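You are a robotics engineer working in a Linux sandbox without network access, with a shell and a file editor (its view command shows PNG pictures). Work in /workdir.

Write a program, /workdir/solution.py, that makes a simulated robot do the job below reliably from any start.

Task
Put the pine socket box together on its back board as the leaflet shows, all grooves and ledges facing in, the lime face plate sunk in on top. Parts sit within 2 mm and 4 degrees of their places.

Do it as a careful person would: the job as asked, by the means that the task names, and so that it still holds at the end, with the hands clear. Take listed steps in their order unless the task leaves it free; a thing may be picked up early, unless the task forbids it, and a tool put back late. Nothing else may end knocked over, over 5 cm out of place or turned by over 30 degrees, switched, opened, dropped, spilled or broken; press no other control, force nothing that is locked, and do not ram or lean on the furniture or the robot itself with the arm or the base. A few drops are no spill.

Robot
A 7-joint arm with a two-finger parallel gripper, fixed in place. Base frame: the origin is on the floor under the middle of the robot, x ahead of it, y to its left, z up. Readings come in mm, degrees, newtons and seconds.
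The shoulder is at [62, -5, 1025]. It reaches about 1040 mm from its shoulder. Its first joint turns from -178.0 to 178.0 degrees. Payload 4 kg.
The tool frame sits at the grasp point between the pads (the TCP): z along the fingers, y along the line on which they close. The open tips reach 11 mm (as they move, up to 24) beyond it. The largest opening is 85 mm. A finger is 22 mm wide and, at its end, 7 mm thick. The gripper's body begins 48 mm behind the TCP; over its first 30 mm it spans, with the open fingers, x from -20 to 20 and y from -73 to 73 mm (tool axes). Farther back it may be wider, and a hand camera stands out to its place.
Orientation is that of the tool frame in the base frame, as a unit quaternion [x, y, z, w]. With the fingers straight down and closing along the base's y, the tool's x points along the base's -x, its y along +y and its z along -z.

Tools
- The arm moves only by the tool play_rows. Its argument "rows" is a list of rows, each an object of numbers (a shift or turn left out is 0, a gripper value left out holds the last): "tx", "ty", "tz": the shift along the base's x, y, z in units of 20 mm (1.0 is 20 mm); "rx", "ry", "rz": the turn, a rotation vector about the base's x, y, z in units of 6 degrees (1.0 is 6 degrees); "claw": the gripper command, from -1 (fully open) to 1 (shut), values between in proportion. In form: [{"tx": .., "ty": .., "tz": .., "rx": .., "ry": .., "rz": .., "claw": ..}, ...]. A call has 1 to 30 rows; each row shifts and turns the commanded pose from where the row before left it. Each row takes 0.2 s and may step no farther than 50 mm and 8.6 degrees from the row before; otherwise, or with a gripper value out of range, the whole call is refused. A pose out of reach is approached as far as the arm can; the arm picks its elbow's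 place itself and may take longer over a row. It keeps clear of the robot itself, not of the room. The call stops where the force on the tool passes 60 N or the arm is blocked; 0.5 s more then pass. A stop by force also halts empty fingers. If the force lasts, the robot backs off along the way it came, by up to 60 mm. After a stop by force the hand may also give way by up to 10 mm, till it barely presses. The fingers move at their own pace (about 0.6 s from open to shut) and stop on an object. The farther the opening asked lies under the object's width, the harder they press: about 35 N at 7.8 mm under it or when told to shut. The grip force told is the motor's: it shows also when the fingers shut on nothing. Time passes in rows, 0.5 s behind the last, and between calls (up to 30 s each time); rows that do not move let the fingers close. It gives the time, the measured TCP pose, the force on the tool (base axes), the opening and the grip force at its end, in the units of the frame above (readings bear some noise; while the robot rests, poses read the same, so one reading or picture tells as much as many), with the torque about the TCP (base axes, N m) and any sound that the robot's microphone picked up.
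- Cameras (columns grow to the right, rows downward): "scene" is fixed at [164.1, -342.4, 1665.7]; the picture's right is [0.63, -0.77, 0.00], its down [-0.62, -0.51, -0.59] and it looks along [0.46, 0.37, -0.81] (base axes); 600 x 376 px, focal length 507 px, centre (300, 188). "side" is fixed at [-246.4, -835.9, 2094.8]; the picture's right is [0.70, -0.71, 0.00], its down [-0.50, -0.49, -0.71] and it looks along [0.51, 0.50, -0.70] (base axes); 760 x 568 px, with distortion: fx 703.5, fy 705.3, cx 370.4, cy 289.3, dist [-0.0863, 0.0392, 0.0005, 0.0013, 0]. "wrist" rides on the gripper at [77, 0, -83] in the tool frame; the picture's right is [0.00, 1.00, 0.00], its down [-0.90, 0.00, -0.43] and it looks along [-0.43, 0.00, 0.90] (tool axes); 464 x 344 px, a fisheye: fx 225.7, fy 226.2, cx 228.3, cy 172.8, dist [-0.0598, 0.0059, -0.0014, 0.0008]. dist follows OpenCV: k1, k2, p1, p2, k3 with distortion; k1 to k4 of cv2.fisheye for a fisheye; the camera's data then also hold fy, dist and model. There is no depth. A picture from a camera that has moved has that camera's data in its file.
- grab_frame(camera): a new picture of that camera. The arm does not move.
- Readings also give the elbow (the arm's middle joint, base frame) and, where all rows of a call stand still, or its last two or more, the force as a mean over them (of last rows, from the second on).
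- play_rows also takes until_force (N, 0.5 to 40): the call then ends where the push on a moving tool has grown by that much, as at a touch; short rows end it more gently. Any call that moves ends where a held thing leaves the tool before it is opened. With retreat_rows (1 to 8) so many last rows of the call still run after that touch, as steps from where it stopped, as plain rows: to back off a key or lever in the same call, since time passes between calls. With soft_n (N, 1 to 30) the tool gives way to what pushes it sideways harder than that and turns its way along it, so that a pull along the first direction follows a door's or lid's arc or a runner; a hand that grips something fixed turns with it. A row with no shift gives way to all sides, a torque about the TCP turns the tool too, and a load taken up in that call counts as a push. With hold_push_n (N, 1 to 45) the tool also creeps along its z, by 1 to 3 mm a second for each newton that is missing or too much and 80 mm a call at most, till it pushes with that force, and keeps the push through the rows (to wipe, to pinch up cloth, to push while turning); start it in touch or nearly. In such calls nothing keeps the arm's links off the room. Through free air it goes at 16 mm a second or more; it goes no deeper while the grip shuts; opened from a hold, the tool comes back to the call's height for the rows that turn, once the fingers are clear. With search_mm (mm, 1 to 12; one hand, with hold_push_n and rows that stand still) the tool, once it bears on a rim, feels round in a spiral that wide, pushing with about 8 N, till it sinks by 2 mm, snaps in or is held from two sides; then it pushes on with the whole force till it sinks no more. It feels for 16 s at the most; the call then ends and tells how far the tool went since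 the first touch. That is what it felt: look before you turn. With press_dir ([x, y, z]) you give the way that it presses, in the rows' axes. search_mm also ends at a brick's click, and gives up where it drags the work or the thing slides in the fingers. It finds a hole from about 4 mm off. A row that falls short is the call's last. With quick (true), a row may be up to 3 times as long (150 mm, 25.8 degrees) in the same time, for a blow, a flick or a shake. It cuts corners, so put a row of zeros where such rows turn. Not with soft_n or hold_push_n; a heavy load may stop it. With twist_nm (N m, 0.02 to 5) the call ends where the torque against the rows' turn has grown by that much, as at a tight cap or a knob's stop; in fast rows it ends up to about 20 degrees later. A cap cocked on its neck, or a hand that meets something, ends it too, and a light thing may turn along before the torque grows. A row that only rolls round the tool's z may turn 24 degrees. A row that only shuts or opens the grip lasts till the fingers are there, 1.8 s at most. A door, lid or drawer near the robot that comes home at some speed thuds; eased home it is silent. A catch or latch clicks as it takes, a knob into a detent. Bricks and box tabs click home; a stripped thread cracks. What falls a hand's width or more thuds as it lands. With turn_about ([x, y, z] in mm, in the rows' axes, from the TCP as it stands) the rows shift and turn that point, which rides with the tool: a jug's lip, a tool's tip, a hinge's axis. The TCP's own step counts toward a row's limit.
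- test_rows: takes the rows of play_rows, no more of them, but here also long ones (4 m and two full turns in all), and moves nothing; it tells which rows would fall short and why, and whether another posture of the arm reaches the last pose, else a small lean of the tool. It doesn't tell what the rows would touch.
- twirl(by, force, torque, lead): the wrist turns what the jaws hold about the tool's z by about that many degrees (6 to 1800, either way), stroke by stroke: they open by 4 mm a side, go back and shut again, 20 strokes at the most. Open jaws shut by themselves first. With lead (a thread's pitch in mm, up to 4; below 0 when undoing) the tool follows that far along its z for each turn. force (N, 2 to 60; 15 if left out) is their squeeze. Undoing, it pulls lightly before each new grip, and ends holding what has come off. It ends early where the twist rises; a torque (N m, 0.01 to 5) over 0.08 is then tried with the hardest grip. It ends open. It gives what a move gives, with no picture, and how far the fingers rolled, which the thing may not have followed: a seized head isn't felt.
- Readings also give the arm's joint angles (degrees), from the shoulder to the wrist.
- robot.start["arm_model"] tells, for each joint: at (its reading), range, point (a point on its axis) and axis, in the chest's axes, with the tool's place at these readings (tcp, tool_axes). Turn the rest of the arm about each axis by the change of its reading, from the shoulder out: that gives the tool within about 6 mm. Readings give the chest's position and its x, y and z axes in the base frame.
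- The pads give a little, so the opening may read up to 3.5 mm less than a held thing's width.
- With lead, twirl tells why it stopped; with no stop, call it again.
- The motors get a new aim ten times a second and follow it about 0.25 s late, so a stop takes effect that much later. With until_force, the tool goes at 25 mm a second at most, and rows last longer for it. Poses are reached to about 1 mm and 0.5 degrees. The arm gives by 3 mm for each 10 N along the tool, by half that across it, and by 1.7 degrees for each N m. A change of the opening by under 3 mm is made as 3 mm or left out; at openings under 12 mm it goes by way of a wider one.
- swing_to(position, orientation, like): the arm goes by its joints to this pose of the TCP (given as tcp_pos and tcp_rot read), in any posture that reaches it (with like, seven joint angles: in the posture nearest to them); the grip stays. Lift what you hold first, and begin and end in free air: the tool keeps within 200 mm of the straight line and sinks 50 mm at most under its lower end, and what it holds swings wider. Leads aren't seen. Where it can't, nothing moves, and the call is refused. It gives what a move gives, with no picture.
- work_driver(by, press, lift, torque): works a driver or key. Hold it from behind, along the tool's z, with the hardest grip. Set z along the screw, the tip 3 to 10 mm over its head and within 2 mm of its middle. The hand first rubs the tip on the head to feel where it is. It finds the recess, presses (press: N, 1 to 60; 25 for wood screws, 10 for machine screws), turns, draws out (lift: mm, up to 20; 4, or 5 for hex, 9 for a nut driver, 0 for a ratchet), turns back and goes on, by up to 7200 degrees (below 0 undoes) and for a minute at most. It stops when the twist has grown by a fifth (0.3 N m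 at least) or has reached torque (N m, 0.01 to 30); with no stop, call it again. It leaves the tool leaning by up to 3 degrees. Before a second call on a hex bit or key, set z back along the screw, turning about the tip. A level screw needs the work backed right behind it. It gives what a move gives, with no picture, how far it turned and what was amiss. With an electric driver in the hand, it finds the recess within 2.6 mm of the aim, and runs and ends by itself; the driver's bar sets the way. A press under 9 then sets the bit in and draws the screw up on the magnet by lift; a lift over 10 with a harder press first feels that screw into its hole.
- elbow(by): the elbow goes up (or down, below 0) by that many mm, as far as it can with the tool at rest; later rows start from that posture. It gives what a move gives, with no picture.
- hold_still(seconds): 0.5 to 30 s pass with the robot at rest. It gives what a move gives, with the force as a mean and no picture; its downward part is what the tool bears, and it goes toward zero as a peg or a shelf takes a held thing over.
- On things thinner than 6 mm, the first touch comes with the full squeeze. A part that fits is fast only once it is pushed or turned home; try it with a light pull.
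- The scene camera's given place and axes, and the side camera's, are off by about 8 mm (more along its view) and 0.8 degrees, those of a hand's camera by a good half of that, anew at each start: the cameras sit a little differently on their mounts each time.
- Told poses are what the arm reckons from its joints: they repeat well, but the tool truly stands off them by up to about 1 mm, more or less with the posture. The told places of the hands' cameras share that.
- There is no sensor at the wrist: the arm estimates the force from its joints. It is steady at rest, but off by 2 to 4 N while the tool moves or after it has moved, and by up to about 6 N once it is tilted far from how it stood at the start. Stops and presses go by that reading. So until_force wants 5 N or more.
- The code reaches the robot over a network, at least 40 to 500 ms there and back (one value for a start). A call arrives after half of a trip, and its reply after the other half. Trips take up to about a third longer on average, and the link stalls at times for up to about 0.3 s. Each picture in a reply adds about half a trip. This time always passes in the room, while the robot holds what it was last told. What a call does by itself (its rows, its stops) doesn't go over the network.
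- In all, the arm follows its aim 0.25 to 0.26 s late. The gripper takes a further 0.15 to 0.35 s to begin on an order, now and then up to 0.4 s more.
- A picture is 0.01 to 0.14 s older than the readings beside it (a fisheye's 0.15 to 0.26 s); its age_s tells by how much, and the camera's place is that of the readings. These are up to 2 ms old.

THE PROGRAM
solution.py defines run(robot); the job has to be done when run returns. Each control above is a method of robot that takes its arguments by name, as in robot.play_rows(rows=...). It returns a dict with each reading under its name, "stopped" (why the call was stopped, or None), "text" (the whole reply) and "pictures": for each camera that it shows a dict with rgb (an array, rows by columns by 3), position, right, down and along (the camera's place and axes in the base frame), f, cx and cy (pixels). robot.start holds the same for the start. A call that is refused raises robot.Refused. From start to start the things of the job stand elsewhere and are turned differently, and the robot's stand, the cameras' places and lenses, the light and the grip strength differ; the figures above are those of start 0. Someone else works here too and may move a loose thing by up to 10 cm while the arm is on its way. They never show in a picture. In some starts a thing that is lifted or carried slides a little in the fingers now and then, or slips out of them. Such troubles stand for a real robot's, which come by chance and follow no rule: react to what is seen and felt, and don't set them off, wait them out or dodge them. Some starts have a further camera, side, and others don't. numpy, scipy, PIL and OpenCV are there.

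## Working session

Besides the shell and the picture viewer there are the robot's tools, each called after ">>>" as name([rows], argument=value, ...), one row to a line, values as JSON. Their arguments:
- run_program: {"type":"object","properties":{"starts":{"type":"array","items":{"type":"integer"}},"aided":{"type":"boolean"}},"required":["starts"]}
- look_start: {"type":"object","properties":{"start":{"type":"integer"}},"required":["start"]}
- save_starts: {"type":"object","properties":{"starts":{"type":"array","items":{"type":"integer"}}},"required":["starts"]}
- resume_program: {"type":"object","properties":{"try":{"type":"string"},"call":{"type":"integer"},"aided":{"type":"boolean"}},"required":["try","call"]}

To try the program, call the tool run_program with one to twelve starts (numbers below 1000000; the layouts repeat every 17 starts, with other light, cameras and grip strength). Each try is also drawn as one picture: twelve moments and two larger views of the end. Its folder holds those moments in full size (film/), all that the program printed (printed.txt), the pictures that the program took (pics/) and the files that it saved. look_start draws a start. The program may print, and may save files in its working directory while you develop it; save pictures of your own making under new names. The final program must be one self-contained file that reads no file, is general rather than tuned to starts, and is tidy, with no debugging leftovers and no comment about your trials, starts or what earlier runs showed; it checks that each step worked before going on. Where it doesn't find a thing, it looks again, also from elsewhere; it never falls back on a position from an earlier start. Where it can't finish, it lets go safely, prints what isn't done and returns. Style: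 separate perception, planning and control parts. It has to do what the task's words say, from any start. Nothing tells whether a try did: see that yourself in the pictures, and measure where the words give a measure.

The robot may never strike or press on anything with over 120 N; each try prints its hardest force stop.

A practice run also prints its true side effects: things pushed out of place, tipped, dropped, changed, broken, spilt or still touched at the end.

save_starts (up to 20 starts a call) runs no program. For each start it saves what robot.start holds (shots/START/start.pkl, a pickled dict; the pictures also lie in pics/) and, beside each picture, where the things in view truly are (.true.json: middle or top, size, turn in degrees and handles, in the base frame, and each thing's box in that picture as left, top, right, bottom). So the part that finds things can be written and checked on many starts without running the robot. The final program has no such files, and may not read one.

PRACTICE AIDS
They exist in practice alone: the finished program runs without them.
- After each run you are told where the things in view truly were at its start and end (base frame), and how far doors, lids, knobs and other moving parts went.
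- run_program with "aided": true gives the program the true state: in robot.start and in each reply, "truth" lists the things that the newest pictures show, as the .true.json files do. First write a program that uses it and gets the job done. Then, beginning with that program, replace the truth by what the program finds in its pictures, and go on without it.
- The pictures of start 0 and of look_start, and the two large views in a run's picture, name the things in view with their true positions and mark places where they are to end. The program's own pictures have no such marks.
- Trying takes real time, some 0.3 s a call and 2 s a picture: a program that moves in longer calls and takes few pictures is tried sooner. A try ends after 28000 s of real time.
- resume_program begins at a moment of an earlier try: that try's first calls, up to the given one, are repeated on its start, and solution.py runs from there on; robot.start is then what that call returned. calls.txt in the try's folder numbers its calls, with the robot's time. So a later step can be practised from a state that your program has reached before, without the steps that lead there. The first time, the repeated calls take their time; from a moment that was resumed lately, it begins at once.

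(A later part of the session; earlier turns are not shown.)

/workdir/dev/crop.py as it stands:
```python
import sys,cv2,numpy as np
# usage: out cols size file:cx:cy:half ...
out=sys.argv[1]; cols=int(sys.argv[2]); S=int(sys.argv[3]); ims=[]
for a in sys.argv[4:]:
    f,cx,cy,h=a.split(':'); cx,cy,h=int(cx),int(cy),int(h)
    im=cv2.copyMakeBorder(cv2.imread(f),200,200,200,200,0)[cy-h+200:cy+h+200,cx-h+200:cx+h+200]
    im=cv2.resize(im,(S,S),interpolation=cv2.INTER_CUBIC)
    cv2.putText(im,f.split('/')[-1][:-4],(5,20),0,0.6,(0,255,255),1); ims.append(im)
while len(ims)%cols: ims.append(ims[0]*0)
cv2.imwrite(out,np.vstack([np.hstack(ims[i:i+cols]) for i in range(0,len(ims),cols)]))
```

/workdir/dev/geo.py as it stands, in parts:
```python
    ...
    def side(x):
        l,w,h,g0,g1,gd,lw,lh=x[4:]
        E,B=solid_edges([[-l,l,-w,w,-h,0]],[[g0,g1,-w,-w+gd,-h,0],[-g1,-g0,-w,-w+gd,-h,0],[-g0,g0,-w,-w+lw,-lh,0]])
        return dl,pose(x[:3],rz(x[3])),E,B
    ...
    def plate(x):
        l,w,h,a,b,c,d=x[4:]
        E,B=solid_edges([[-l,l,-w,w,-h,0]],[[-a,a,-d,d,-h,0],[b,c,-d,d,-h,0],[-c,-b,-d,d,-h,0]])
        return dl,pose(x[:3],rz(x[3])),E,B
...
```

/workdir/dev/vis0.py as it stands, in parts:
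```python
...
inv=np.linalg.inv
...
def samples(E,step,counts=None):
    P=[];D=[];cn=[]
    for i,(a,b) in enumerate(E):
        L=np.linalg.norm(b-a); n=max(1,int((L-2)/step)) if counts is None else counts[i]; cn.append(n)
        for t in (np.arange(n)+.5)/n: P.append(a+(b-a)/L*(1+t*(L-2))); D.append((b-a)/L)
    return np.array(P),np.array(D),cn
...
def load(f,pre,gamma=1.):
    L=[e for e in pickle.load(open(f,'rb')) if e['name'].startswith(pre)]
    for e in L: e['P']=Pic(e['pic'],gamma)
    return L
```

```bash
mkdir -p /workdir/src; cd /workdir/src; cat > a_geometry.py <<'E'
"""Put the pine socket box together: dowels, long sides, end pieces, face plate.

Lengths are in mm, angles in degrees, forces in N. Poses are 4 x 4 matrices.
The file has four parts: geometry, perception, planning and control.
"""
import itertools
from dataclasses import dataclass, field

import cv2
import numpy as np
from numpy.linalg import inv, norm
from scipy import ndimage
from scipy.spatial.transform import Rotation

# ======================================================================
# Geometry: poses, and the shapes of the kit and of the hand
# ======================================================================

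UP = np.array([0.0, 0.0, 1.0])


def pose(x=0.0, y=0.0, z=0.0, yaw=0.0, pitch=0.0, roll=0.0):
    T = np.eye(4)
    T[:3, :3] = Rotation.from_euler("ZYX", [yaw, pitch, roll], degrees=True).as_matrix()
    T[:3, 3] = x, y, z
    return T


def twist(v):
    """The pose of a shift v[:3] and a rotation vector v[3:]."""
    T = np.eye(4)
    T[:3, :3] = cv2.Rodrigues(np.radians(np.array(v[3:6], float)))[0]
    T[:3, 3] = v[:3]
    return T


def untwist(T):
    return np.r_[T[:3, 3], Rotation.from_matrix(T[:3, :3]).as_rotvec(degrees=True)]


def apply(T, points):
    return np.asarray(points, float) @ T[:3, :3].T + T[:3, 3]


def shifted(T, x=0.0, y=0.0, z=0.0):
    """T moved along the base axes."""
    return pose(x, y, z) @ T


def at_height(T, z):
    return shifted(T, z=z - T[2, 3])


def yaw_of(T):
    return np.degrees(np.arctan2(-T[0, 1], T[1, 1]))


def tilt_of(T):
    return np.degrees(np.arccos(np.clip(abs(T[2, 2]), 0, 1)))


def wrap(angle):
    return (angle + 180) % 360 - 180


def unit(v):
    return v / np.maximum(norm(v, axis=-1, keepdims=True), 1e-9)


def tool_down(x, y, z, yaw):
    """Fingers straight down; at yaw 0 the hand camera is on the -x side."""
    return pose(x, y, z, yaw) @ pose(pitch=180)


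def hidden_by(boxes, eye, points):
    """Which points a set of boxes (x0, x1, y0, y1, z0, z1) hides from the eye."""
    ray = eye - points
    length = norm(ray, axis=1, keepdims=True)
    ray = np.where(np.abs(ray) < 1e-6, 1e-6, ray) / length
    near = (boxes[None, :, 0::2] - points[:, None]) / ray[:, None]
    far = (boxes[None, :, 1::2] - points[:, None]) / ray[:, None]
    enter = np.maximum(np.minimum(near, far).max(2), 0.3)
    leave = np.minimum(np.maximum(near, far).min(2), length)
    return (leave > enter + 1e-6).any(1)


def along_segments(segments, step):
    """Evenly spread points on segments, with their directions."""
    points, directions = [], []
    for a, b in segments:
        a, b = np.array(a, float), np.array(b, float)
        length = norm(b - a)
        count = max(1, int((length - 2) / step))
        for t in (np.arange(count) + 0.5) / count:
            points.append(a + unit(b - a) * (1 + t * (length - 2)))
            directions.append(unit(b - a))
    return np.array(points), np.array(directions)


def circle(x, y, z, radius, count):
    angle = np.arange(count) * 2 * np.pi / count
    spokes = np.c_[np.cos(angle), np.sin(angle), np.zeros(count)]
    return np.array([x, y, z]) + radius * spokes, np.cross(UP, spokes)


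class Shape:
    """A rigid thing: boxes that fill it, and points along its visible edges."""

    def __init__(self, name, boxes, points, directions):
        self.name = name
        self.boxes = np.array(boxes, float)
        self.points, self.directions = points, directions
        self.low, self.high = self.boxes[:, 0::2].min(0), self.boxes[:, 1::2].max(0)
        self.size = self.high - self.low
        self.middle = (self.low + self.high) / 2
        self.corners = np.array(list(itertools.product(*zip(self.low, self.high))))

    def outline(self, eye):
        seen = ~hidden_by(self.boxes, eye, self.points)
        return self.points[seen], self.directions[seen]


class Peg(Shape):
    """A round pin with chamfered ends; its outline depends on the viewpoint."""

    def __init__(self, name, radius, length, chamfer):
        inner = 0.8 * radius
        super().__init__(name, [[-inner, inner, -inner, inner, -length / 2, length / 2]], None, None)
        self.radius, self.half, self.chamfer = radius, length / 2, chamfer

    def outline(self, eye):
        toward = unit(eye * [1, 1, 0])
        flank = np.cross(UP, toward) * self.radius
        reach = UP * (self.half - self.chamfer)
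        pieces = [along_segments([(s * flank - reach, s * flank + reach) for s in (1, -1)], 1.5)]
        for end in (1, -1):
            points, directions = circle(0, 0, end * (self.half - self.chamfer / 2),
                                        self.radius - self.chamfer / 2, 20)
            keep = (points @ toward > 0) | (end * eye[2] > self.half)
            pieces.append((points[keep], directions[keep]))
        return tuple(np.concatenate(p) for p in zip(*pieces))


def carved(name, size, cuts=(), step=3.0):
    """A block about its middle, less some box-shaped cuts."""
    whole = np.outer(size, [-0.5, 0.5]).ravel()
    limits = np.array([whole, *cuts], float)
    grid = [np.unique(limits[:, 2 * a:2 * a + 2]) for a in range(3)]
    centres = np.stack(np.meshgrid(*[(g[1:] + g[:-1]) / 2 for g in grid], indexing="ij"), -1)
    solid = np.ones(centres.shape[:3], bool)
    for cut in limits[1:]:
        solid &= ~np.all((centres > cut[0::2]) & (centres < cut[1::2]), -1)
    boxes = [np.concatenate([grid[a][cell[a]:cell[a] + 2] for a in range(3)]) for cell in np.argwhere(solid)]
    segments = []
    for a, b, c in ((0, 1, 2), (1, 0, 2), (2, 0, 1)):
        cells = np.pad(solid, 1).astype(int).transpose(a, b, c)[1:-1]
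        around = cells[:, 1:, 1:] + cells[:, :-1, 1:] + cells[:, 1:, :-1] + cells[:, :-1, :-1]
        for i, j, k in np.argwhere(around % 2 == 1):
            segment = np.zeros((2, 3))
            segment[:, a], segment[:, b], segment[:, c] = grid[a][i:i + 2], grid[b][j], grid[c][k]
            segments.append(segment)
    return Shape(name, boxes, *along_segments(segments, step))


HOLES = [(x, y) for y in (33.0, -33.0) for x in (60.0, -60.0)]


def back_board():
    """The board's top face with its four holes; the origin lies in that face."""
    rim = [(110, 40, 0), (-110, 40, 0), (-110, -40, 0), (110, -40, 0)]
    pieces = [along_segments(zip(rim, rim[1:] + rim[:1]), 3.0)]
    pieces += [circle(x, y, 0, 2.9, 10) for x, y in HOLES]
    return Shape("back board", [[-110, 110, -40, 40, -12, 0]], *(np.concatenate(p) for p in zip(*pieces)))


# Each part is long along its x; grooves and ledges face its -y.
BOARD = back_board()
DOWEL = Peg("dowel", 3.0, 30.0, 0.8)
SIDE = carved("long side", (220, 14, 40), [[85.5, 98.5, -7, -2, -20, 20], [-98.5, -85.5, -7, -2, -20, 20],
                                            [-85.5, 85.5, -7, -3, 16, 20]])
END = carved("end piece", (61, 12, 40), [[-30.5, 30.5, -6, -2, 16, 20]], step=2.0)
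PLATE = carved("face plate", (179, 59, 4), [[x - 19, x + 19, -19, 19, -2, 2] for x in (-60, 0, 60)])
BLOCK = carved("dowel block", (160, 36, 12))
BOARD_HEIGHT = 15.0


def tip_reach(gap):
    """How far the fingertips reach beyond the TCP at this opening."""
    return 24.3 - 13.0 * (gap / 85.0) ** 2.6


def finger_shadow(gap):
    """Boxes, in the tool frame, that cover the hand in its camera's picture."""
    half, tip = gap / 2, tip_reach(gap)
    boxes = [[-45, 26, -90, 90, -150, -44]]
    for width, inner, outer, low in ((12, half - 0.5, half + 9, tip + 1), (16, half + 2, half + 24, tip - 14),
                                     (22, half + 1, half + 60, tip - 40)):
        boxes += [[-width, width, inner, outer, -60, low], [-width, width, -outer, -inner, -60, low]]
    return np.array(boxes, float)


E
cat > b_fit.py <<'E'
# ======================================================================
# Perception: pictures, and fitting shapes to their edges
# ======================================================================

class Picture:
    """One picture with its lens and the camera's told pose."""

    def __init__(self, data):
        self.rgb = np.asarray(data["rgb"])
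        self.image = self.rgb.astype(np.float32)
        self.told = np.eye(4)
        axes = np.column_stack([data["right"], data["down"], data["along"]])
        self.told[:3, :3] = Rotation.from_matrix(axes).as_matrix()
        self.told[:3, 3] = data["position"]
        self.focal = np.array([data["f"], data.get("fy", data["f"])])
        self.centre = np.array([data["cx"], data["cy"]])
        self.fisheye = data.get("model") == "fisheye"
        self.dist = np.r_[data.get("dist", ()), np.zeros(5)]

    @property
    def camera(self):
        return self.told

    def project(self, points):
        """Pixels of points given in the camera's frame."""
        k, xy = self.dist, points[..., :2]
        if self.fisheye:
            radius = norm(xy, axis=-1) + 1e-9
            angle = np.arctan2(radius, points[..., 2])
            a2 = angle * angle
            scale = angle * (1 + a2 * (k[0] + a2 * (k[1] + a2 * (k[2] + a2 * k[3])))) / radius
        else:
            depth = np.maximum(points[..., 2], 1e-3)
            r2 = np.minimum((xy * xy).sum(-1) / depth ** 2, 1.0)
            scale = (1 + r2 * (k[0] + r2 * k[1])) / depth
        return xy * scale[..., None] * self.focal + self.centre

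    def pixels(self, points):
        return self.project(apply(inv(self.camera), points))

    def inside(self, pixels, margin=3):
        height, width = self.rgb.shape[:2]
        ok = np.all((pixels > margin) & (pixels < [width - 1 - margin, height - 1 - margin]), -1)
        if self.fisheye:
            ok &= norm(pixels - self.centre, axis=-1) < 0.49 * width - margin
        return ok


class HandEye:
    """The hand camera's pose on the tool: as told, and the correction found by calibration."""

    def __init__(self):
        self.samples = []
        self.told = np.eye(4)
        self.correction = np.eye(4)

    def add(self, tool, told_camera):
        self.samples.append(inv(tool) @ told_camera)
        first = self.samples[0]
        self.told = first @ twist(np.mean([untwist(inv(first) @ s) for s in self.samples], 0))

    @property
    def mount(self):
        return self.told @ self.correction


class View(Picture):
    """A picture from the hand camera."""

    def __init__(self, data, hand_eye, gap):
        super().__init__(data)
        self.hand_eye, self.gap = hand_eye, gap

    @property
    def camera(self):
        return self.told @ self.hand_eye.correction

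    @property
    def tool(self):
        return self.told @ inv(self.hand_eye.told)

    def unblocked(self, points, others=()):
        """Which points neither the hand nor the other things (shape, pose) hide."""
        eye = self.camera[:3, 3]
        blockers = [(finger_shadow(self.gap), self.tool)]
        blockers += [(shape.boxes + np.tile([-0.2, 0.2], 3), T) for shape, T in others]
        free = np.ones(len(points), bool)
        for boxes, T in blockers:
            free &= ~hidden_by(boxes, apply(inv(T), eye), apply(inv(T), points))
        return free


def sample(image, pixels, interpolation=cv2.INTER_LINEAR):
    pixels = pixels.astype(np.float32)
    return cv2.remap(image, pixels[..., 0], pixels[..., 1], interpolation)


class EdgeProbes:
    """Colour gradients across a shape's edges where one view should show them."""

    STEP = 0.25

    def __init__(self, view, shape, T, others, reach):
        self.view = view
        to_camera = inv(view.camera) @ T
        points, directions = shape.outline(inv(to_camera)[:3, 3])
        pixels = view.project(apply(to_camera, points))
        tangents = view.project(apply(to_camera, points + directions)) - pixels
        keep = view.inside(pixels, 4) & (norm(tangents, axis=1) > 0.15) & view.unblocked(apply(T, points), others)
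        self.points, self.pixels, tangents = points[keep], pixels[keep], unit(tangents[keep])
        self.normals = tangents[:, ::-1] * [1, -1]
        self.offsets = np.arange(-reach - 1, reach + 1.01, self.STEP)
        self.strength = np.zeros((len(self.points), len(self.offsets)))
        if keep.any():
            lines = self.pixels[:, None] + self.offsets[None, :, None] * self.normals[:, None]
            colours = sum(sample(view.image, lines + k * tangents[:, None], cv2.INTER_CUBIC) for k in (-1, 0, 1)) / 3
            slope = ndimage.gaussian_filter1d(colours, 2, axis=1, order=1, mode="nearest") / self.STEP
            self.strength = norm(slope, axis=2) * view.inside(lines, 2)

    def moved(self, to_camera):
        """How far each edge point moves along its normal at another camera-from-part pose."""
        return ((self.view.project(apply(to_camera, self.points)) - self.pixels) * self.normals).sum(1)

    def nearest(self, reach):
        """Offset and strength of the likeliest edge on each probe."""
        g, rows = self.strength, np.arange(len(self.points))
        peak = np.zeros(g.shape, bool)
        peak[:, 3:-3] = (g[:, 3:-3] > g[:, 2:-4]) & (g[:, 3:-3] >= g[:, 4:-2])
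        merit = peak * np.sqrt(g) * np.exp(-0.5 * (self.offsets / (0.8 * reach)) ** 2)
        best = np.clip(merit.argmax(1), 1, len(self.offsets) - 2)
        before, top, after = g[rows, best - 1], g[rows, best], g[rows, best + 1]
        fine = np.clip(0.5 * (before - after) / np.minimum(before - 2 * top + after, -1e-6), -1, 1)
        return self.offsets[best] + self.STEP * fine, top * (merit[rows, best] > 0)


@dataclass
class Fit:
    pose: np.ndarray
    support: float      # share of the expected edge points that the pictures show
    count: int          # number of expected edge points
    spread: np.ndarray  # standard deviations of the fitted values


EDGE_FLOOR = 4.0


def adjust(probe, to_camera, sigma, reaches):
    """Robust Gauss-Newton on edge distances.

    probe(x, reach) makes the probes at the values x; to_camera(x, view) is the part's pose in that camera.
    sigma is how far each value may be from zero.
    """
    x = np.zeros(len(sigma))
    normal = np.diag(1 / np.square(sigma))
    for reach in reaches:
        rows, misses, strengths = [], [], []
        for probes in probe(x, reach):
            offset, strength = probes.nearest(reach)
            steps = x + 0.01 * np.eye(len(x))
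            rows.append(np.column_stack([probes.moved(to_camera(s, probes.view)) / 0.01 for s in steps]))
            misses.append(offset)
            strengths.append(strength)
        J, miss, strength = np.vstack(rows), np.concatenate(misses), np.concatenate(strengths)
        trust = np.minimum(strength / 20, 1) * (strength > EDGE_FLOOR) / 0.6 ** 2
        step = np.zeros(len(x))
        for _ in range(6):
            weight = trust / (1 + ((miss - J @ step) / max(0.35, reach / 4)) ** 2)
            normal = J.T @ (J * weight[:, None]) + np.diag(1 / np.square(sigma))
            step = np.linalg.solve(normal, J.T @ (weight * miss) - x / np.square(sigma))
        x = x + step
    agree = np.exp(-0.5 * ((miss - J @ step) / 0.7) ** 2) * np.clip(strength / EDGE_FLOOR - 0.5, 0, 1)
    return x, (float(agree.mean()) if len(agree) else 0.0), len(agree), np.sqrt(np.diag(inv(normal)))


def search_pose(shape, T, views, span, others=()):
    """The best match on a grid of poses within +-span (a twist in the part's frame) round T."""
    axes = np.flatnonzero(span)
    for shrink in (1.0, 0.3):
        moves = []
        for view in views:
            probes = EdgeProbes(view, shape, T, others, 0)
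            moves.append(np.column_stack([probes.moved(inv(view.camera) @ T @ twist(0.01 * np.eye(6)[a])) / 0.01
                                          for a in axes]))
        if not sum(map(len, moves)):
            break
        extent = np.percentile(np.abs(np.vstack(moves)), 90, axis=0) * np.array(span)[axes] * shrink
        counts = np.clip(np.ceil(extent / 1.2), 1, 4 if len(axes) > 3 else 9).astype(int)
        grid = np.array(list(itertools.product(*[np.linspace(-1, 1, 2 * n + 1) for n in counts])))
        trials = grid * np.array(span)[axes] * shrink
        score = -0.03 * sum(map(len, moves)) * np.square(grid).mean(1)
        width = 1 + 2 * int(max(extent / counts) / 2 / EdgeProbes.STEP)
        for view, J in zip(views, moves):
            reach = int(min(extent.sum(), 45)) + 2
            probes = EdgeProbes(view, shape, T, others, reach)
            merit = ndimage.maximum_filter1d(probes.strength / (probes.strength + 15), width, axis=1)
            index = np.rint((trials @ J.T - probes.offsets[0]) / EdgeProbes.STEP).astype(int)
            score += merit[np.arange(len(J)), np.clip(index, 0, len(probes.offsets) - 1)].sum(1)
        best = np.zeros(6)
        best[axes] = trials[score.argmax()]
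        T = T @ twist(best)
    return T


def fit_pose(shape, T, views, sigma, others=(), span=None):
    """Fit a shape to the views, starting at T; sigma and span are twists in the part's frame."""
    start = T if span is None else search_pose(shape, T, views, span, others)
    x, support, count, spread = adjust(
        lambda x, reach: [EdgeProbes(v, shape, start @ twist(x), others, reach) for v in views],
        lambda x, view: inv(view.camera) @ start @ twist(x), np.array(sigma, float), (3, 2, 1.5, 1.5))
    return Fit(start @ twist(x), support, count, spread)


def calibrate(hand_eye, board, views, others=()):
    """Refine the hand camera's mount and the board's pose together from views at several turns of the hand."""
    before = hand_eye.correction

    def probe(x, reach):
        hand_eye.correction = before @ twist(x[6:])
        return [EdgeProbes(v, BOARD, board @ twist(x[:6]), others, reach) for v in views]

    x, support, count, spread = adjust(
        probe, lambda x, view: inv(view.told @ before @ twist(x[6:])) @ board @ twist(x[:6]),
        np.array([20, 20, 20, 0.1, 0.1, 5, 5, 5, 3, 0.8, 0.8, 0.8]), (9, 7, 5, 3, 2, 1.5, 1.5))
    hand_eye.correction = before @ twist(x[6:])
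    return Fit(board @ twist(x[:6]), support, count, spread)


E
cat > e_arm.py <<'E'
# ======================================================================
# Control: the arm
# ======================================================================

class Arm:
    """Moves the tool and keeps track of the pose that it was last told."""

    def __init__(self, robot):
        self.robot = robot
        self.reading = robot.start
        self.aim = self.tool
        self.hand_eye = HandEye()
        self.hand_eye.add(self.tool, Picture(robot.start["pictures"]["wrist"]).told)
        self.base = np.array(robot.start["arm_model"]["point"][0][:2])

    @property
    def tool(self):
        T = pose(*self.reading["tcp_pos"])
        T[:3, :3] = Rotation.from_quat(self.reading["tcp_rot"]).as_matrix()
        return T

    @property
    def gap(self):
        return self.reading["finger_gap"]

    @property
    def force(self):
        return np.array(self.reading["wrist_force"], float)

    def view(self):
        data = self.robot.grab_frame(camera="wrist")["pictures"]["wrist"]
        self.hand_eye.add(self.tool, Picture(data).told)
        return View(data, self.hand_eye, self.gap)

    def bearing(self, T):
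        return np.degrees(np.arctan2(*(T[:2, 3] - self.base)[::-1]))

    def path_to(self, goal, step):
        """Poses from the aim to the goal; the hand turns the way that keeps the last joint in its range."""
        start = self.aim
        near = self.reading["joint angles"][6] + 180 + self.bearing(start)
        yaw0 = near + wrap(yaw_of(start) - near)
        yaw1 = self.bearing(goal) + (yaw_of(goal) - self.bearing(goal)) % 360
        if abs(wrap(yaw1 - yaw0)) < 25 and -15 < yaw0 + wrap(yaw1 - yaw0) - self.bearing(goal) < 375:
            yaw1 = yaw0 + wrap(yaw1 - yaw0)
        lean0, lean1 = (untwist(pose(yaw=-yaw) @ T @ pose(pitch=180))[3:] for yaw, T in ((yaw0, start), (yaw1, goal)))
        shift = goal[:3, 3] - start[:3, 3]
        count = int(np.ceil(max(norm(shift) / step, (abs(yaw1 - yaw0) + norm(lean1 - lean0)) / 8, 1)))
        return [pose(*(start[:3, 3] + t * shift), yaw0 + t * (yaw1 - yaw0))
                @ twist(np.r_[0, 0, 0, lean0 + t * (lean1 - lean0)]) @ pose(pitch=180)
                for t in np.arange(1, count + 1) / count]

    def play(self, path, gap=None, **options):
        """Run through the poses of a path. Returns why the arm stopped early, or None."""
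        for first in range(0, len(path), 30):
            poses = [self.aim] + path[first:first + 30]
            rows = []
            for a, b in zip(poses, poses[1:]):
                values = np.r_[(b - a)[:3, 3] / 20, untwist(b @ inv(a))[3:] / 6]
                rows.append(dict(zip(("tx", "ty", "tz", "rx", "ry", "rz"), map(float, values))))
                if gap is not None:
                    rows[-1]["claw"] = float(np.clip(1 - gap / 42.5, -1, 1))
            self.reading = self.robot.play_rows(rows=rows, **options)
            self.aim = poses[-1]
            if self.reading["stopped"]:
                self.aim = self.nearest_on(poses)
                return self.reading["stopped"]
        return None

    def nearest_on(self, poses):
        """The pose on a path that the tool is nearest to."""
        here, found = self.tool, []
        for a, b in zip(poses, poses[1:]):
            for t in np.linspace(0, 1, 41):
                T = a @ twist(t * untwist(inv(a) @ b))
                found.append((norm(untwist(inv(T) @ here)), T))
        distance, T = min(found, key=lambda f: f[0])
        return T if distance < 4 else here

    def move(self, goal, step=35.0, rest=0, gap=None, **options):
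        return self.play(self.path_to(goal, step) + [goal] * rest, gap, **options)

    def grip(self, gap):
        self.play([self.aim], gap)

    def wait(self, seconds):
        self.reading = self.robot.hold_still(seconds=seconds)


E
cat > ../dev/dbg.py <<'E'

import pickle as _pk
np.set_printoptions(precision=2, suppress=True, linewidth=200)
_LOG = []
_view0 = Arm.view
def _view(self, name=''):
    r = self.robot.grab_frame(camera="wrist"); data = r["pictures"]["wrist"]
    self.hand_eye.add(self.tool, Picture(data).told)
    _LOG.append(dict(n=len(_LOG), name=name, pic=data, gap=self.gap, told=self.hand_eye.told, corr=self.hand_eye.correction, truth=r.get('truth')))
    _pk.dump(_LOG[-1], open('views.pkl', 'ab'))
    cv2.imwrite(f'v{len(_LOG)-1:03d}_{name}.png', data['rgb'][:, :, ::-1])
    v = View(data, self.hand_eye, self.gap); v.n = len(_LOG) - 1
    return v
Arm.view = _view
def rep(a, tag):
    r = a.reading
    print(f"{tag:14s} t={r['time_s']:.1f} p={a.tool[:3,3]} err={(a.tool-a.aim)[:3,3]} {untwist(a.tool@inv(a.aim))[3:]} F={a.force} M={r['torque']} gap={a.gap} {r['grasp_force']} {(r['stopped'] or '')[:150]}", [l for l in r['text'].split('\n')[9:] if not l.startswith(('chest', 'joints', 'stopped in'))])
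def P4(T): return np.r_[T[:3, 3], Rotation.from_matrix(T[:3, :3]).as_euler('ZYX', degrees=True)]
E
cat > ../dev/e4.py <<'E'
FLAT = (5, 5, 3, .1, .1, 5)
def aim_at(point, yaw, height, back=None):
    back = 77 - .3 * (height + 83) if back is None else back
    return tool_down(point[0], point[1], point[2] + height, yaw) @ pose(-back)
def run(robot):
    a = Arm(robot)
    a.move(tool_down(450, 200, 1000, 180))
    board = pose(670, -25, 755, 90)
    vs = []
    for yaw, h in ((90, 90), (135, 130), (180, 70), (270, 90)):
        a.move(aim_at(board[:3, 3], yaw, h), rest=3); vs.append(a.view('cal'))
    f = calibrate(a.hand_eye, board, vs); board = f.pose
    print(P4(board), f.support, f.spread, untwist(a.hand_eye.correction))
    dz = board[2, 3] - 755
    blk = pose(506 - 1, -35 - 1.5, 746 + dz, -95)
    for k, (hx, hy) in enumerate(HOLES):
        D = blk @ pose(-60 + 40 * k, 0, 13)
        a.move(tool_down(*D[:2, 3], 850, 180), gap=30)
        a.move(aim_at(D[:3, 3], 180, 60, 10), rest=3); v = a.view('dowel')
        f = fit_pose(DOWEL, D, [v], (3, 3, .05, .5, .5, .01), span=(3, 3, 0, 0, 0, 0), others=[(BLOCK, blk)]); D = f.pose
        print('dowel', P4(D), f.support, f.count)
        G = tool_down(*D[:2, 3], D[2, 3] + 15 - 15 + 24.3, 180)
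        a.move(shifted(G, z=20)); a.move(G, step=8, rest=3); rep(a, 'pre'); v = a.view('pre')
        f = fit_pose(DOWEL, D, [v], (3, 3, .05, .5, .5, .01), others=[(BLOCK, blk)]); print('dowel', P4(f.pose), f.support, f.count)
        a.grip(0); rep(a, 'grip'); v = a.view('grip')
        H = inv(v.tool) @ D
        a.move(shifted(G, z=14), step=3); rep(a, 'lift')
        a.move(shifted(G, z=50), rest=2); v = a.view('held')
        f = fit_pose(DOWEL, v.tool @ H, [v], (2, 2, .1, 2, 2, .01)); print('held', P4(H), P4(inv(v.tool) @ f.pose), f.support, f.count, f.spread)
        H[1, 3] = 0
        tgt = apply(board, [hx, hy, 15]) + [[0, 0, 0], [0, .8, 0], [0, 1.5, 0], [2.5, 0, 0]][k]
        T = tool_down(0, 0, 0, 180); T[:3, 3] = tgt - T[:3, :3] @ H[:3, 3]
        a.move(shifted(T, z=45)); a.move(shifted(T, z=3), step=15, rest=4); rep(a, 'hover'); v = a.view('hover')
        f = fit_pose(BOARD, board, [v], FLAT); print('board', P4(f.pose), f.support, f.count)
        a.move(shifted(T, z=-14), step=1, until_force=6); rep(a, 'down'); print('  depth', T[2, 3] - a.tool[2, 3])
        if T[2, 3] - a.tool[2, 3] < 2:
            a.play([a.aim] * 2, hold_push_n=12, search_mm=4); rep(a, 'search'); print('  depth', T[2, 3] - a.tool[2, 3])
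            a.aim = a.tool
        for j in range(4):
            a.move(shifted(a.aim, z=-3), step=1); rep(a, 'push'); print('  depth', T[2, 3] - a.tool[2, 3])
        a.view('in')
        a.move(at_height(a.aim, a.tool[2, 3] + .5), step=3); rep(a, 'relax')
        a.grip(25); rep(a, 'open'); a.move(shifted(a.aim, z=60), rest=2); a.view('after')
E
cd /workdir; cat src/a_geometry.py src/b_fit.py src/e_arm.py dev/dbg.py dev/e4.py > solution.py; python3 -c "import solution"
```

```text
(no output)
```

>>> run_program(starts=[0])

```text
start 0: the program ran to its end; ended at 188 s after 109 calls; force stops 0; side effects: none; picture: runs/006_start0/film.png
truly, at the start (base frame, mm): dowel middle [507.0, -15.0, 759.0], turned -95.0 degrees; dowel middle [504.0, -54.0, 759.0], turned -95.0 degrees; dowel middle [501.0, -94.0, 759.0], turned -95.0 degrees; long side middle [597.0, -189.0, 760.0], turned 166.0 degrees; end piece middle [495.0, 217.0, 760.0], turned 52.0 degrees; long side middle [692.0, -267.0, 760.0], turned 7.0 degrees; end piece middle [647.0, 363.0, 760.0], turned -159.0 degrees; lime face plate middle [580.0, 345.0, 754.0], turned -90.0 degrees; plate rest middle [580.0, 345.0, 746.0], turned -90.0 degrees; dowel block middle [506.0, -35.0, 746.0], turned -95.0 degrees; socket box leaflet middle [781.0, 335.0, 873.0], turned -90.0 degrees
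truly, at the end (base frame, mm): dowel middle [637.0, 36.0, 761.0], turned -105.0 degrees; dowel middle [637.0, -84.0, 761.0], turned -105.0 degrees; dowel middle [703.0, 36.0, 761.0], turned -104.0 degrees; dowel middle [703.0, -84.0, 761.0], turned -103.0 degrees; long side middle [597.0, -189.0, 760.0], turned 166.0 degrees; end piece middle [495.0, 217.0, 760.0], turned 52.0 degrees; long side middle [692.0, -267.0, 760.0], turned 7.0 degrees; end piece middle [647.0, 363.0, 760.0], turned -159.0 degrees; lime face plate middle [580.0, 345.0, 754.0], turned -90.0 degrees; back board middle [670.0, -24.0, 749.0], turned -90.0 degrees; dowel block middle [505.0, -39.0, 746.0], turned -95.0 degrees; clip-in blank middle [600.0, -452.0, 748.0], turned -86.0 degrees; socket box leaflet middle [781.0, 335.0, 873.0], turned -90.0 degrees; clip-in switch middle [505.0, -452.0, 750.0], turned -93.0 degrees
 0.29] gap=30.0 0.1  ['elbow: [328.0, -35.0, 1347.1]']
dowel [500.02 -97.47 758.58 -95.    -0.17   0.02] 0.6750784189773303 46
grip           t=154.1 p=[499.1 -98.  782. ] err=[ 0.11 -0.67 -0.87] [ 0.11 -0.    0.  ] F=[ 2.8 -1.1 -2.3] M=[0.13, 0.39, 0.28] gap=6.0 33.7  ['elbow: [328.0, -35.0, 1347.1]']
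lift           t=156.7 p=[499.6 -97.5 796.3] err=[ 0.61 -0.17 -0.57] [-0. -0.  0.] F=[ 3.2 -0.1 -2.1] M=[0.0, 0.44, 0.12] gap=6.0 33.2  []
held [  -0.07   -1.07   23.43   94.99    0.06 -179.99] [ -1.11  -3.2   23.43  95.02  -2.13 178.83] 0.6162024585755658 31 [0.16 0.35 0.1  1.16 0.78 0.01]
hover          t=163.6 p=[704.8 -86.8 795.5] err=[-0.2  -0.34 -0.59] [ 0.11 -0.    0.  ] F=[-0.5  0.  -1.5] M=[0.06, -0.11, 0.09] gap=6.0 32.9  ['elbow: [424.9, -26.0, 1233.0]']
board [669.1  -26.81 754.76  90.65   0.12  -0.02] 0.9142611630049086 130
down           t=167.0 p=[705.4 -87.  792.8] err=[ 0.4  -0.54  0.01] [0.11 0.11 0.  ] F=[ 1.5  0.9 -1.9] M=[-0.07, 0.25, 0.1] gap=6.0 33.2 stopped in row 9: the force on the tool changed by as much as was asked; the commanded pose now lies on the row's line, as far along as the tool got []
  depth 0.29376393956113134
search         t=175.0 p=[700.4 -83.1 783.7] err=[0. 0. 0.] [0. 0. 0.] F=[ 2.1 -1.5 -1.1] M=[0.15, 0.39, 0.12] gap=6.0 32.9 stopped in row 2: it sank and bears again, or is held from two sides; the commanded pose is now the measured one ['elbow: [425.0, -22.0, 1232.9]', 'the tool went since the first touch: [-5.0, 3.8, -9.0]']
  depth 9.39376393956104
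push           t=176.5 p=[700.9 -83.1 783.6] err=[0.5 0.  2.9] [ 0. -0.  0.] F=[ 0.9 -1.1  2.5] M=[0.17, 0.4, 0.1] gap=6.0 33.2  []
  depth 9.493763939561063
push           t=178.0 p=[701.3 -83.3 783.5] err=[ 0.9 -0.2  5.8] [ 0.   -0.11  0.  ] F=[-1.2 -0.8  7. ] M=[0.17, 0.42, 0.11] gap=6.0 33.2  []
  depth 9.593763939561086
push           t=179.5 p=[701.8 -83.3 783.4] err=[ 1.4 -0.2  8.7] [ 0.   -0.11  0.  ] F=[-3.  -0.4 11. ] M=[0.17, 0.49, 0.11] gap=6.0 33.6  []
  depth 9.693763939561109
push           t=181.1 p=[702.1 -83.2 783.4] err=[ 1.7 -0.1 11.7] [-0.11 -0.34  0.  ] F=[-1.9 -1.5 14.4] M=[0.3, 0.54, 0.1] gap=6.0 33.7  []
  depth 9.693763939561109
relax          t=183.6 p=[701.8 -83.1 783.7] err=[ 1.4  0.  -0.2] [-0.23 -0.23  0.  ] F=[ 5.1 -3.   1. ] M=[0.42, 0.47, 0.11] gap=6.0 32.7  []
open           t=185.2 p=[700.7 -83.2 782.8] err=[ 0.3 -0.1 -1.1] [-0.11 -0.11  0.  ] F=[ 1.8 -1.9 -3.6] M=[0.36, 0.25, 0.16] gap=24.8 0.0  ['elbow: [424.9, -22.2, 1232.9]']
```

```bash
cd /workdir; cat runs/006_start0/printed.txt | cut -c1-330
```

```text
[668.97 -26.74 754.58  90.45   0.07  -0.03] 0.9589165988666438 [0.07 0.04 3.11 0.08 0.06 0.35 0.29 1.38 2.8  0.05 0.13 0.33] [-3.07  2.59 -0.28 -0.12 -0.09 -0.47]
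dowel [509.5   23.26 758.58 -95.    -0.17   0.02] 0.7132832656370595 46
pre            t=30.5 p=[510.9  21.9 783.3] err=[ 1.4  -1.36  0.42] [-0.11 -0.23 -0.11] F=[ 1.  -0.7 -1.9] M=[0.13, 0.18, 0.15] gap=30.0 0.1  ['elbow: [326.1, 48.1, 1347.2]']
dowel [508.24  23.24 758.58 -95.    -0.21   0.07] 0.6865520543003539 46
grip           t=32.6 p=[511.   21.9 783.3] err=[ 1.5  -1.36  0.42] [-0.23 -0.23 -0.11] F=[ 1.5 -0.4 -1.7] M=[0.07, 0.23, 0.16] gap=6.0 32.9  ['elbow: [326.1, 48.1, 1347.2]']
lift           t=35.2 p=[510.8  21.8 798.4] err=[ 1.3  -1.46  1.52] [-0.11 -0.23 -0.11] F=[ 2.8 -2.1 -3.2] M=[0.3, 0.46, 0.05] gap=6.0 32.7  []
held [ -0.82  -2.42  24.89  94.91   0.04 179.79] [ -2.01  -3.75  24.89  94.91  -0.52 179.47] 0.8112453367580195 27 [0.13 0.51 0.1  1.49 0.66 0.01]
hover          t=41.6 p=[637.7  31.3 797.9] err=[ 1.38 -1.72  0.52] [-0.11 -0.23 -0.11] F=[ 1.4  0.3 -1.8] M=[-0.02, 0.1, 0.19] gap=6.0 32.6  ['elbow: [382.0, 56.0, 1290.1]']
board [669.8  -26.74 754.9   90.59   0.16  -0.07] 0.9333705305617769 207
down           t=45.0 p=[638.2  31.3 793.9] err=[ 1.88 -1.72 -0.  ] [-0.11 -0.23 -0.11] F=[ 1.8 -0.9 -1.5] M=[0.22, 0.24, 0.16] gap=6.0 33.3 stopped in row 9: the force on the tool changed by as much as was asked; the commanded pose now lies on the row's line, as far along as the tool got []
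  depth 0.4772590658012632
search         t=53.3 p=[636.8  37.  785.1] err=[0. 0. 0.] [ 0.  0. -0.] F=[ 2.  -0.5  0.3] M=[0.0, 0.24, 0.19] gap=6.0 33.0 stopped in row 2: it sank and bears again, or is held from two sides; the commanded pose is now the measured one ['elbow: [385.9, 60.0, 1283.1]', 'the tool went since the first touch: [-1.7, 5.6, -9.0]']
  depth 9.277259065801218
push           t=54.8 p=[636.9  37.  785. ] err=[0.1 0.  2.9] [-0. -0.  0.] F=[ 0.3 -0.2  4.5] M=[0.02, 0.29, 0.21] gap=6.0 33.1  []
  depth 9.37725906580124
push           t=56.4 p=[637.3  37.  785. ] err=[0.5 0.  5.9] [-0. -0.  0.] F=[-1.4 -0.4  9.4] M=[0.0, 0.36, 0.21] gap=6.0 33.6  []
  depth 9.37725906580124
push           t=57.9 p=[637.6  37.  784.9] err=[0.8 0.  8.8] [-0.   -0.11  0.  ] F=[-3.7 -0.4 14.1] M=[-0.02, 0.38, 0.19] gap=6.0 32.9  []
  depth 9.477259065801263
push           t=59.4 p=[637.9  37.  784.7] err=[ 1.1  0.  11.6] [ 0.   -0.46  0.  ] F=[-2.  -0.5 17.6] M=[-0.02, 0.43, 0.2] gap=6.0 32.9  []
  depth 9.677259065801195
relax          t=62.0 p=[636.9  36.8 784.7] err=[ 0.1 -0.2 -0.5] [-0.   -0.11  0.  ] F=[ 3.2 -1.7 -0.8] M=[0.24, 0.38, 0.18] gap=6.0 32.9  []
open           t=63.5 p=[636.9  36.8 784.6] err=[ 0.1 -0.2 -0.6] [-0. -0.  0.] F=[ 2.8 -1.1 -1.1] M=[0.26, 0.42, 0.17] gap=24.8 0.0  ['elbow: [387.1, 60.0, 1283.0]']
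dowel [505.64 -20.3  758.58 -95.     0.02  -0.  ] 0.4970257073897404 46
pre            t=73.3 p=[506.1 -20.2 782.7] err=[ 0.46  0.1  -0.18] [-0.23  0.11 -0.11] F=[ 2.4 -1.  -3.6] M=[0.17, 0.28, 0.31] gap=30.0 0.2  ['elbow: [328.0, 19.9, 1348.0]']
dowel [505.7  -18.95 758.58 -95.    -0.04   0.  ] 0.26602573292331544 46
grip           t=75.5 p=[506.2 -20.1 783. ] err=[0.56 0.2  0.12] [-0.11  0.11 -0.11] F=[ 4.  -0.7 -3.1] M=[0.16, 0.49, 0.27] gap=6.0 33.5  ['elbow: [328.0, 19.8, 1349.0]']
lift           t=78.0 p=[505.4 -20.2 796.1] err=[-0.24  0.1  -0.78] [-0.23  0.11 -0.11] F=[ 3.3  0.7 -1.7] M=[-0.04, 0.48, 0.15] gap=6.0 33.2  []
held [   0.11   -0.25   24.42   94.91   -0.18 -179.97] [   0.      0.8    24.42   94.95    4.36 -179.09] 0.5944968455866415 36 [0.13 0.2  0.1  0.74 0.68 0.01]
hover          t=84.7 p=[636.1 -86.1 796.8] err=[-0.23  0.08 -0.25] [-0.23  0.11 -0.11] F=[ 2.3  0.1 -1.9] M=[-0.02, 0.34, 0.15] gap=6.0 33.1  ['elbow: [389.1, -15.1, 1287.0]']
board [667.84 -25.57 754.55  90.43   0.08  -0.02] 0.9146690148674965 210
down           t=87.9 p=[636.1 -85.7 794.2] err=[-0.23  0.48 -0.  ] [-0.11  0.11 -0.11] F=[ 1.  -0.2 -2.4] M=[0.03, 0.22, 0.14] gap=6.0 34.2 stopped in row 8: the force on the tool changed by as much as was asked; the commanded pose now lies on the row's line, as far along as the tool got []
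  depth -0.1492683730554063
search         t=93.6 p=[636.5 -83.2 785. ] err=[0. 0. 0.] [ 0. -0. -0.] F=[ 1.  -0.8 -1. ] M=[0.03, 0.38, 0.2] gap=6.0 33.4 stopped in row 2: it sank and bears again, or is held from two sides; the commanded pose is now the measured one ['elbow: [394.1, -12.0, 1281.0]', 'the tool went since the first touch: [0.1, 2.7, -9.0]']
  depth 9.05073162694464
push           t=95.1 p=[636.6 -83.3 784.9] err=[ 0.1 -0.1  2.9] [-0.   -0.12 -0.11] F=[0.  0.1 3.5] M=[-0.01, 0.43, 0.21] gap=6.0 33.6  []
  depth 9.150731626944662
push           t=96.7 p=[636.8 -83.3 784.9] err=[ 0.3 -0.1  5.9] [-0.   -0.12 -0.11] F=[-1.5  0.   8.2] M=[0.05, 0.51, 0.2] gap=6.0 33.2  []
  depth 9.150731626944662
push           t=98.2 p=[637.3 -83.4 784.6] err=[ 0.8 -0.2  8.6] [ 0.   -0.23 -0.11] F=[-3.4  0.6 12.9] M=[0.01, 0.54, 0.22] gap=6.0 32.8  []
  depth 9.450731626944616
push           t=99.7 p=[637.6 -83.5 784.2] err=[ 1.1 -0.3 11.2] [-0.11 -0.34 -0.11] F=[-4.1 -0.2 17.3] M=[0.02, 0.53, 0.21] gap=6.0 33.1  []
  depth 9.850731626944594
relax          t=102.0 p=[637.  -83.1 784.3] err=[ 0.5  0.1 -0.4] [-0.11 -0.12 -0.11] F=[ 3.3 -0.6 -0.1] M=[-0.05, 0.56, 0.17] gap=6.0 33.1  []
open           t=103.5 p=[637.  -83.1 784.3] err=[ 0.5  0.1 -0.4] [-0.   -0.   -0.11] F=[ 3.1  0.  -0.7] M=[0.01, 0.54, 0.18] gap=24.8 0.2  ['elbow: [393.9, -11.7, 1281.2]']
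dowel [503.67 -55.69 758.58 -95.     0.02   0.01] 0.46351813414787085 46
pre            t=113.2 p=[504.1 -56.  782.1] err=[ 0.43 -0.31 -0.78] [-0.   -0.11  0.  ] F=[ 1.4  0.1 -2. ] M=[-0.04, 0.17, 0.27] gap=30.0 0.2  ['elbow: [328.7, -6.0, 1348.0]']
dowel [504.52 -56.21 758.57 -95.     0.13  -0.02] 0.397733170630586 46
grip           t=115.4 p=[504.1 -56.  782.2] err=[ 0.43 -0.31 -0.68] [-0.   -0.11  0.  ] F=[ 1.9  0.  -2.2] M=[-0.01, 0.26, 0.25] gap=6.0 33.1  ['elbow: [328.7, -6.0, 1348.0]']
lift           t=117.9 p=[503.4 -55.4 796.8] err=[-0.27  0.29 -0.08] [-0.   -0.11  0.  ] F=[ 1.7  1.3 -2.7] M=[-0.2, 0.25, -0.02] gap=6.0 33.0  []
held [ -0.19  -0.92  23.61  95.01  -0.03 179.89] [ -2.36  -2.14  23.6   95.01  -0.07 178.53] 0.3172997265311589 33 [0.32 0.29 0.1  1.02 1.14 0.01]
hover          t=124.9 p=[701.7  35.1 795.9] err=[ 0.02  0.07 -0.23] [-0.   -0.11  0.  ] F=[ 0.7  0.  -3.4] M=[-0.01, 0.06, 0.28] gap=6.0 33.3  ['elbow: [418.0, 47.0, 1240.9]']
board [669.93 -26.26 755.29  90.59   0.09  -0.01] 0.9320982947098839 135
down           t=127.4 p=[701.9  35.1 792.7] err=[ 0.22  0.07 -0.  ] [-0.   -0.11  0.  ] F=[ 2.5  1.6 -2.2] M=[-0.22, 0.31, 0.28] gap=6.0 33.6 stopped in row 5: the force on the tool changed by as much as was asked; the commanded pose now lies on the row's line, as far along as the tool got []
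  depth 0.42678864882668677
search         t=131.3 p=[703.7  35.7 784. ] err=[0. 0. 0.] [0. 0. 0.] F=[ 2.  -0.1 -2. ] M=[0.1, 0.21, 0.18] gap=6.0 33.3 stopped in row 2: it sank and bears again, or is held from two sides; the commanded pose is now the measured one ['elbow: [421.9, 47.0, 1234.0]', 'the tool went since the first touch: [1.4, 0.5, -8.9]']
  depth 9.126788648826732
push           t=132.9 p=[703.9  35.7 783.9] err=[0.2 0.  2.9] [ 0.11 -0.    0.  ] F=[ 0.3 -0.1  2.5] M=[0.09, 0.26, 0.17] gap=6.0 33.4  []
  depth 9.226788648826755
push           t=134.4 p=[704.1  35.7 783.8] err=[0.4 0.  5.8] [ 0.11 -0.    0.  ] F=[-1.5 -0.2  6.7] M=[0.1, 0.32, 0.17] gap=6.0 32.8  []
  depth 9.326788648826778
push           t=135.9 p=[704.2  35.4 783.7] err=[ 0.5 -0.3  8.7] [ 0.11 -0.11  0.  ] F=[-3.1 -0.6 11. ] M=[0.13, 0.39, 0.17] gap=6.0 33.4  []
  depth 9.426788648826687
push           t=137.4 p=[704.5  35.4 783.7] err=[ 0.8 -0.3 11.7] [ 0.11 -0.34  0.  ] F=[-2.8 -0.4 14.4] M=[0.09, 0.38, 0.17] gap=6.0 33.1  []
  depth 9.426788648826687
relax          t=140.0 p=[703.6  35.6 783.8] err=[-0.1 -0.1 -0.4] [0.   0.11 0.  ] F=[ 1.7  0.3 -3.8] M=[0.11, 0.25, 0.18] gap=6.0 32.9  []
open           t=141.5 p=[703.8  35.5 783.7] err=[ 0.1 -0.2 -0.5] [ 0.11 -0.    0.  ] F=[ 2.2  0.  -4.1] M=[0.1, 0.27, 0.17] gap=24.8 0.0  ['elbow: [422.9, 45.9, 1233.1]']
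dowel [498.99 -97.33 758.57 -95.    -0.    -0.01] 0.806854882998391 46
pre            t=151.9 p=[499.1 -97.9 782. ] err=[ 0.11 -0.57 -0.87] [ 0.11 -0.    0.  ] F=[ 2.9 -1.  -2.2] M=[0.15, 0.4, 0.29] gap=30.0 0.1  ['elbow: [328.0, -35.0, 1347.1]']
dowel [500.02 -97.47 758.58 -95.    -0.17   0.02] 0.6750784189773303 46
grip           t=154.1 p=[499.1 -98.  782. ] err=[ 0.11 -0.67 -0.87] [ 0.11 -0.    0.  ] F=[ 2.8 -1.1 -2.3] M=[0.13, 0.39, 0.28] gap=6.0 33.7  ['elbow: [328.0, -35.0, 1347.1]']
lift           t=156.7 p=[499.6 -97.5 796.3] err=[ 0.61 -0.17 -0.57] [-0. -0.  0.] F=[ 3.2 -0.1 -2.1] M=[0.0, 0.44, 0.12] gap=6.0 33.2  []
held [  -0.07   -1.07   23.43   94.99    0.06 -179.99] [ -1.11  -3.2   23.43  95.02  -2.13 178.83] 0.6162024585755658 31 [0.16 0.35 0.1  1.16 0.78 0.01]
hover          t=163.6 p=[704.8 -86.8 795.5] err=[-0.2  -0.34 -0.59] [ 0.11 -0.    0.  ] F=[-0.5  0.  -1.5] M=[0.06, -0.11, 0.09] gap=6.0 32.9  ['elbow: [424.9, -26.0, 1233.0]']
board [669.1  -26.81 754.76  90.65   0.12  -0.02] 0.9142611630049086 130
down           t=167.0 p=[705.4 -87.  792.8] err=[ 0.4  -0.54  0.01] [0.11 0.11 0.  ] F=[ 1.5  0.9 -1.9] M=[-0.07, 0.25, 0.1] gap=6.0 33.2 stopped in row 9: the force on the tool changed by as much as was asked; the commanded pose now lies on the row's line, as far along as the tool got []
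  depth 0.29376393956113134
search         t=175.0 p=[700.4 -83.1 783.7] err=[0. 0. 0.] [0. 0. 0.] F=[ 2.1 -1.5 -1.1] M=[0.15, 0.39, 0.12] gap=6.0 32.9 stopped in row 2: it sank and bears again, or is held from two sides; the commanded pose is now the measured one ['elbow: [425.0, -22.0, 1232.9]', 'the tool went since the first touch: [-5.0, 3.8, -9.0]']
  depth 9.39376393956104
push           t=176.5 p=[700.9 -83.1 783.6] err=[0.5 0.  2.9] [ 0. -0.  0.] F=[ 0.9 -1.1  2.5] M=[0.17, 0.4, 0.1] gap=6.0 33.2  []
  depth 9.493763939561063
push           t=178.0 p=[701.3 -83.3 783.5] err=[ 0.9 -0.2  5.8] [ 0.   -0.11  0.  ] F=[-1.2 -0.8  7. ] M=[0.17, 0.42, 0.11] gap=6.0 33.2  []
  depth 9.593763939561086
push           t=179.5 p=[701.8 -83.3 783.4] err=[ 1.4 -0.2  8.7] [ 0.   -0.11  0.  ] F=[-3.  -0.4 11. ] M=[0.17, 0.49, 0.11] gap=6.0 33.6  []
  depth 9.693763939561109
push           t=181.1 p=[702.1 -83.2 783.4] err=[ 1.7 -0.1 11.7] [-0.11 -0.34  0.  ] F=[-1.9 -1.5 14.4] M=[0.3, 0.54, 0.1] gap=6.0 33.7  []
  depth 9.693763939561109
relax          t=183.6 p=[701.8 -83.1 783.7] err=[ 1.4  0.  -0.2] [-0.23 -0.23  0.  ] F=[ 5.1 -3.   1. ] M=[0.42, 0.47, 0.11] gap=6.0 32.7  []
open           t=185.2 p=[700.7 -83.2 782.8] err=[ 0.3 -0.1 -1.1] [-0.11 -0.11  0.  ] F=[ 1.8 -1.9 -3.6] M=[0.36, 0.25, 0.16] gap=24.8 0.0  ['elbow: [424.9, -22.2, 1232.9]']
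```

```bash
cd /workdir/dev; python3 - <<'E'
from vis0 import *
for e in load('../runs/004_start0/log.pkl','board'):
    M=inv(pose(e['p'],e['R']))@e['P'].told
    print(e['name'],M[:3,3],M[:3,2],M[:3,0])
E
cd ..; d=runs/006_start0; ls $d | head -40;  python3 dev/crop.py tmp/a.png 4 450 $d/v004*.png:232:190:70 $d/v005*.png:232:220:50 $d/v006*.png:232:220:50 $d/v007*.png:232:220:50 $d/v008*.png:232:220:50 $d/v009*.png:232:220:50 $d/v010*.png:232:190:70 $d/v014*.png:232:220:50 2>&1 | tail -1
```

```text
board_180_0_200 [ 75.836   2.146 -82.785] [-0.43  -0.001  0.903] [0.    1.    0.001]
board_180_0_150 [ 75.758   2.09  -82.708] [-0.43  -0.     0.903] [0. 1. 0.]
board_180_25_150 [ 75.911   1.858 -82.948] [-0.431 -0.002  0.902] [-0.001  1.     0.002]
board_135_0_180 [ 77.512   2.02  -82.959] [-0.43  -0.001  0.903] [0.002 1.    0.002]
board_90_0_180 [ 79.155   0.992 -82.475] [-0.432  0.001  0.902] [ 0.001  1.    -0.   ]
board_90_20_180 [ 78.794   1.093 -82.145] [-0.431 -0.     0.903] [-0.  1.  0.]
board_45_0_180 [ 78.895  -1.049 -83.277] [-0.43   0.     0.903] [0.001 1.    0.   ]
board_30_0_220 [ 78.757  -1.025 -82.692] [-0.432 -0.002  0.902] [-0.     1.     0.002]
board_225_0_200 [ 74.608   0.9   -82.656] [-0.431 -0.     0.902] [-0.001  1.    -0.   ]
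board_270_0_200 [ 75.1  -1.1 -82.9] [-0.431 -0.001  0.902] [-0.003  1.    -0.   ]
board_270_20_190 [ 72.373  -1.186 -83.149] [-0.426 -0.     0.905] [-0.002  1.    -0.001]
board_315_0_180 [ 76.375  -2.14  -82.703] [-0.431 -0.001  0.902] [-0.002  1.    -0.   ]
calls.txt
film
film.png
pics
printed.txt
solution.py
v000_cal.png
v001_cal.png
v002_cal.png
v003_cal.png
v004_dowel.png
v005_pre.png
v006_grip.png
v007_held.png
v008_hover.png
v009_in.png
v010_after.png
v011_dowel.png
v012_pre.png
v013_grip.png
v014_held.png
v015_hover.png
v016_in.png
v017_after.png
v018_dowel.png
v019_pre.png
v020_grip.png
v021_held.png
v022_hover.png
v023_in.png
v024_after.png
v025_dowel.png
v026_pre.png
v027_grip.png
v028_held.png
v029_hover.png
v030_in.png
v031_after.png
views.pkl
[ WARN:0@0.022] global loadsave.cpp:275 findDecoder imread_('runs/006_start0/v014*.png'): can't open/read file: check file path/integrity
```

```bash
cd /workdir; cat > dev/e5.py <<'E'
def run(robot):
    a = Arm(robot); L = []
    def snap():
        a.wait(1.0); rep(a, 'a'); t0 = a.tool; v = a.view(); a.wait(.5)
        L.append((t0, a.tool, v.told, a.aim, a.reading['joint angles'])); _pk.dump(L, open('L.pkl', 'wb'))
    snap()
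    for x, y, z, yaw in [(450, 200, 1050, 330), (450, 200, 1050, 180), (450, -300, 1050, 180), (750, -300, 1050, 180), (750, -300, 900, 90), (600, -100, 900, 90), (600, -100, 900, 270), (400, 0, 900, 270), (400, 300, 900, 270), (400, 300, 900, 90), (450, 0, 900, 30)]:
        a.move(tool_down(x, y, z, yaw)); snap()
    for yaw in (90, 180, 270):
        a.move(tool_down(500, 0, 950, yaw) @ pose(pitch=25)); snap()
E
cat src/a_geometry.py src/b_fit.py src/e_arm.py dev/dbg.py dev/e5.py > solution.py
```

```text
(no output)
```

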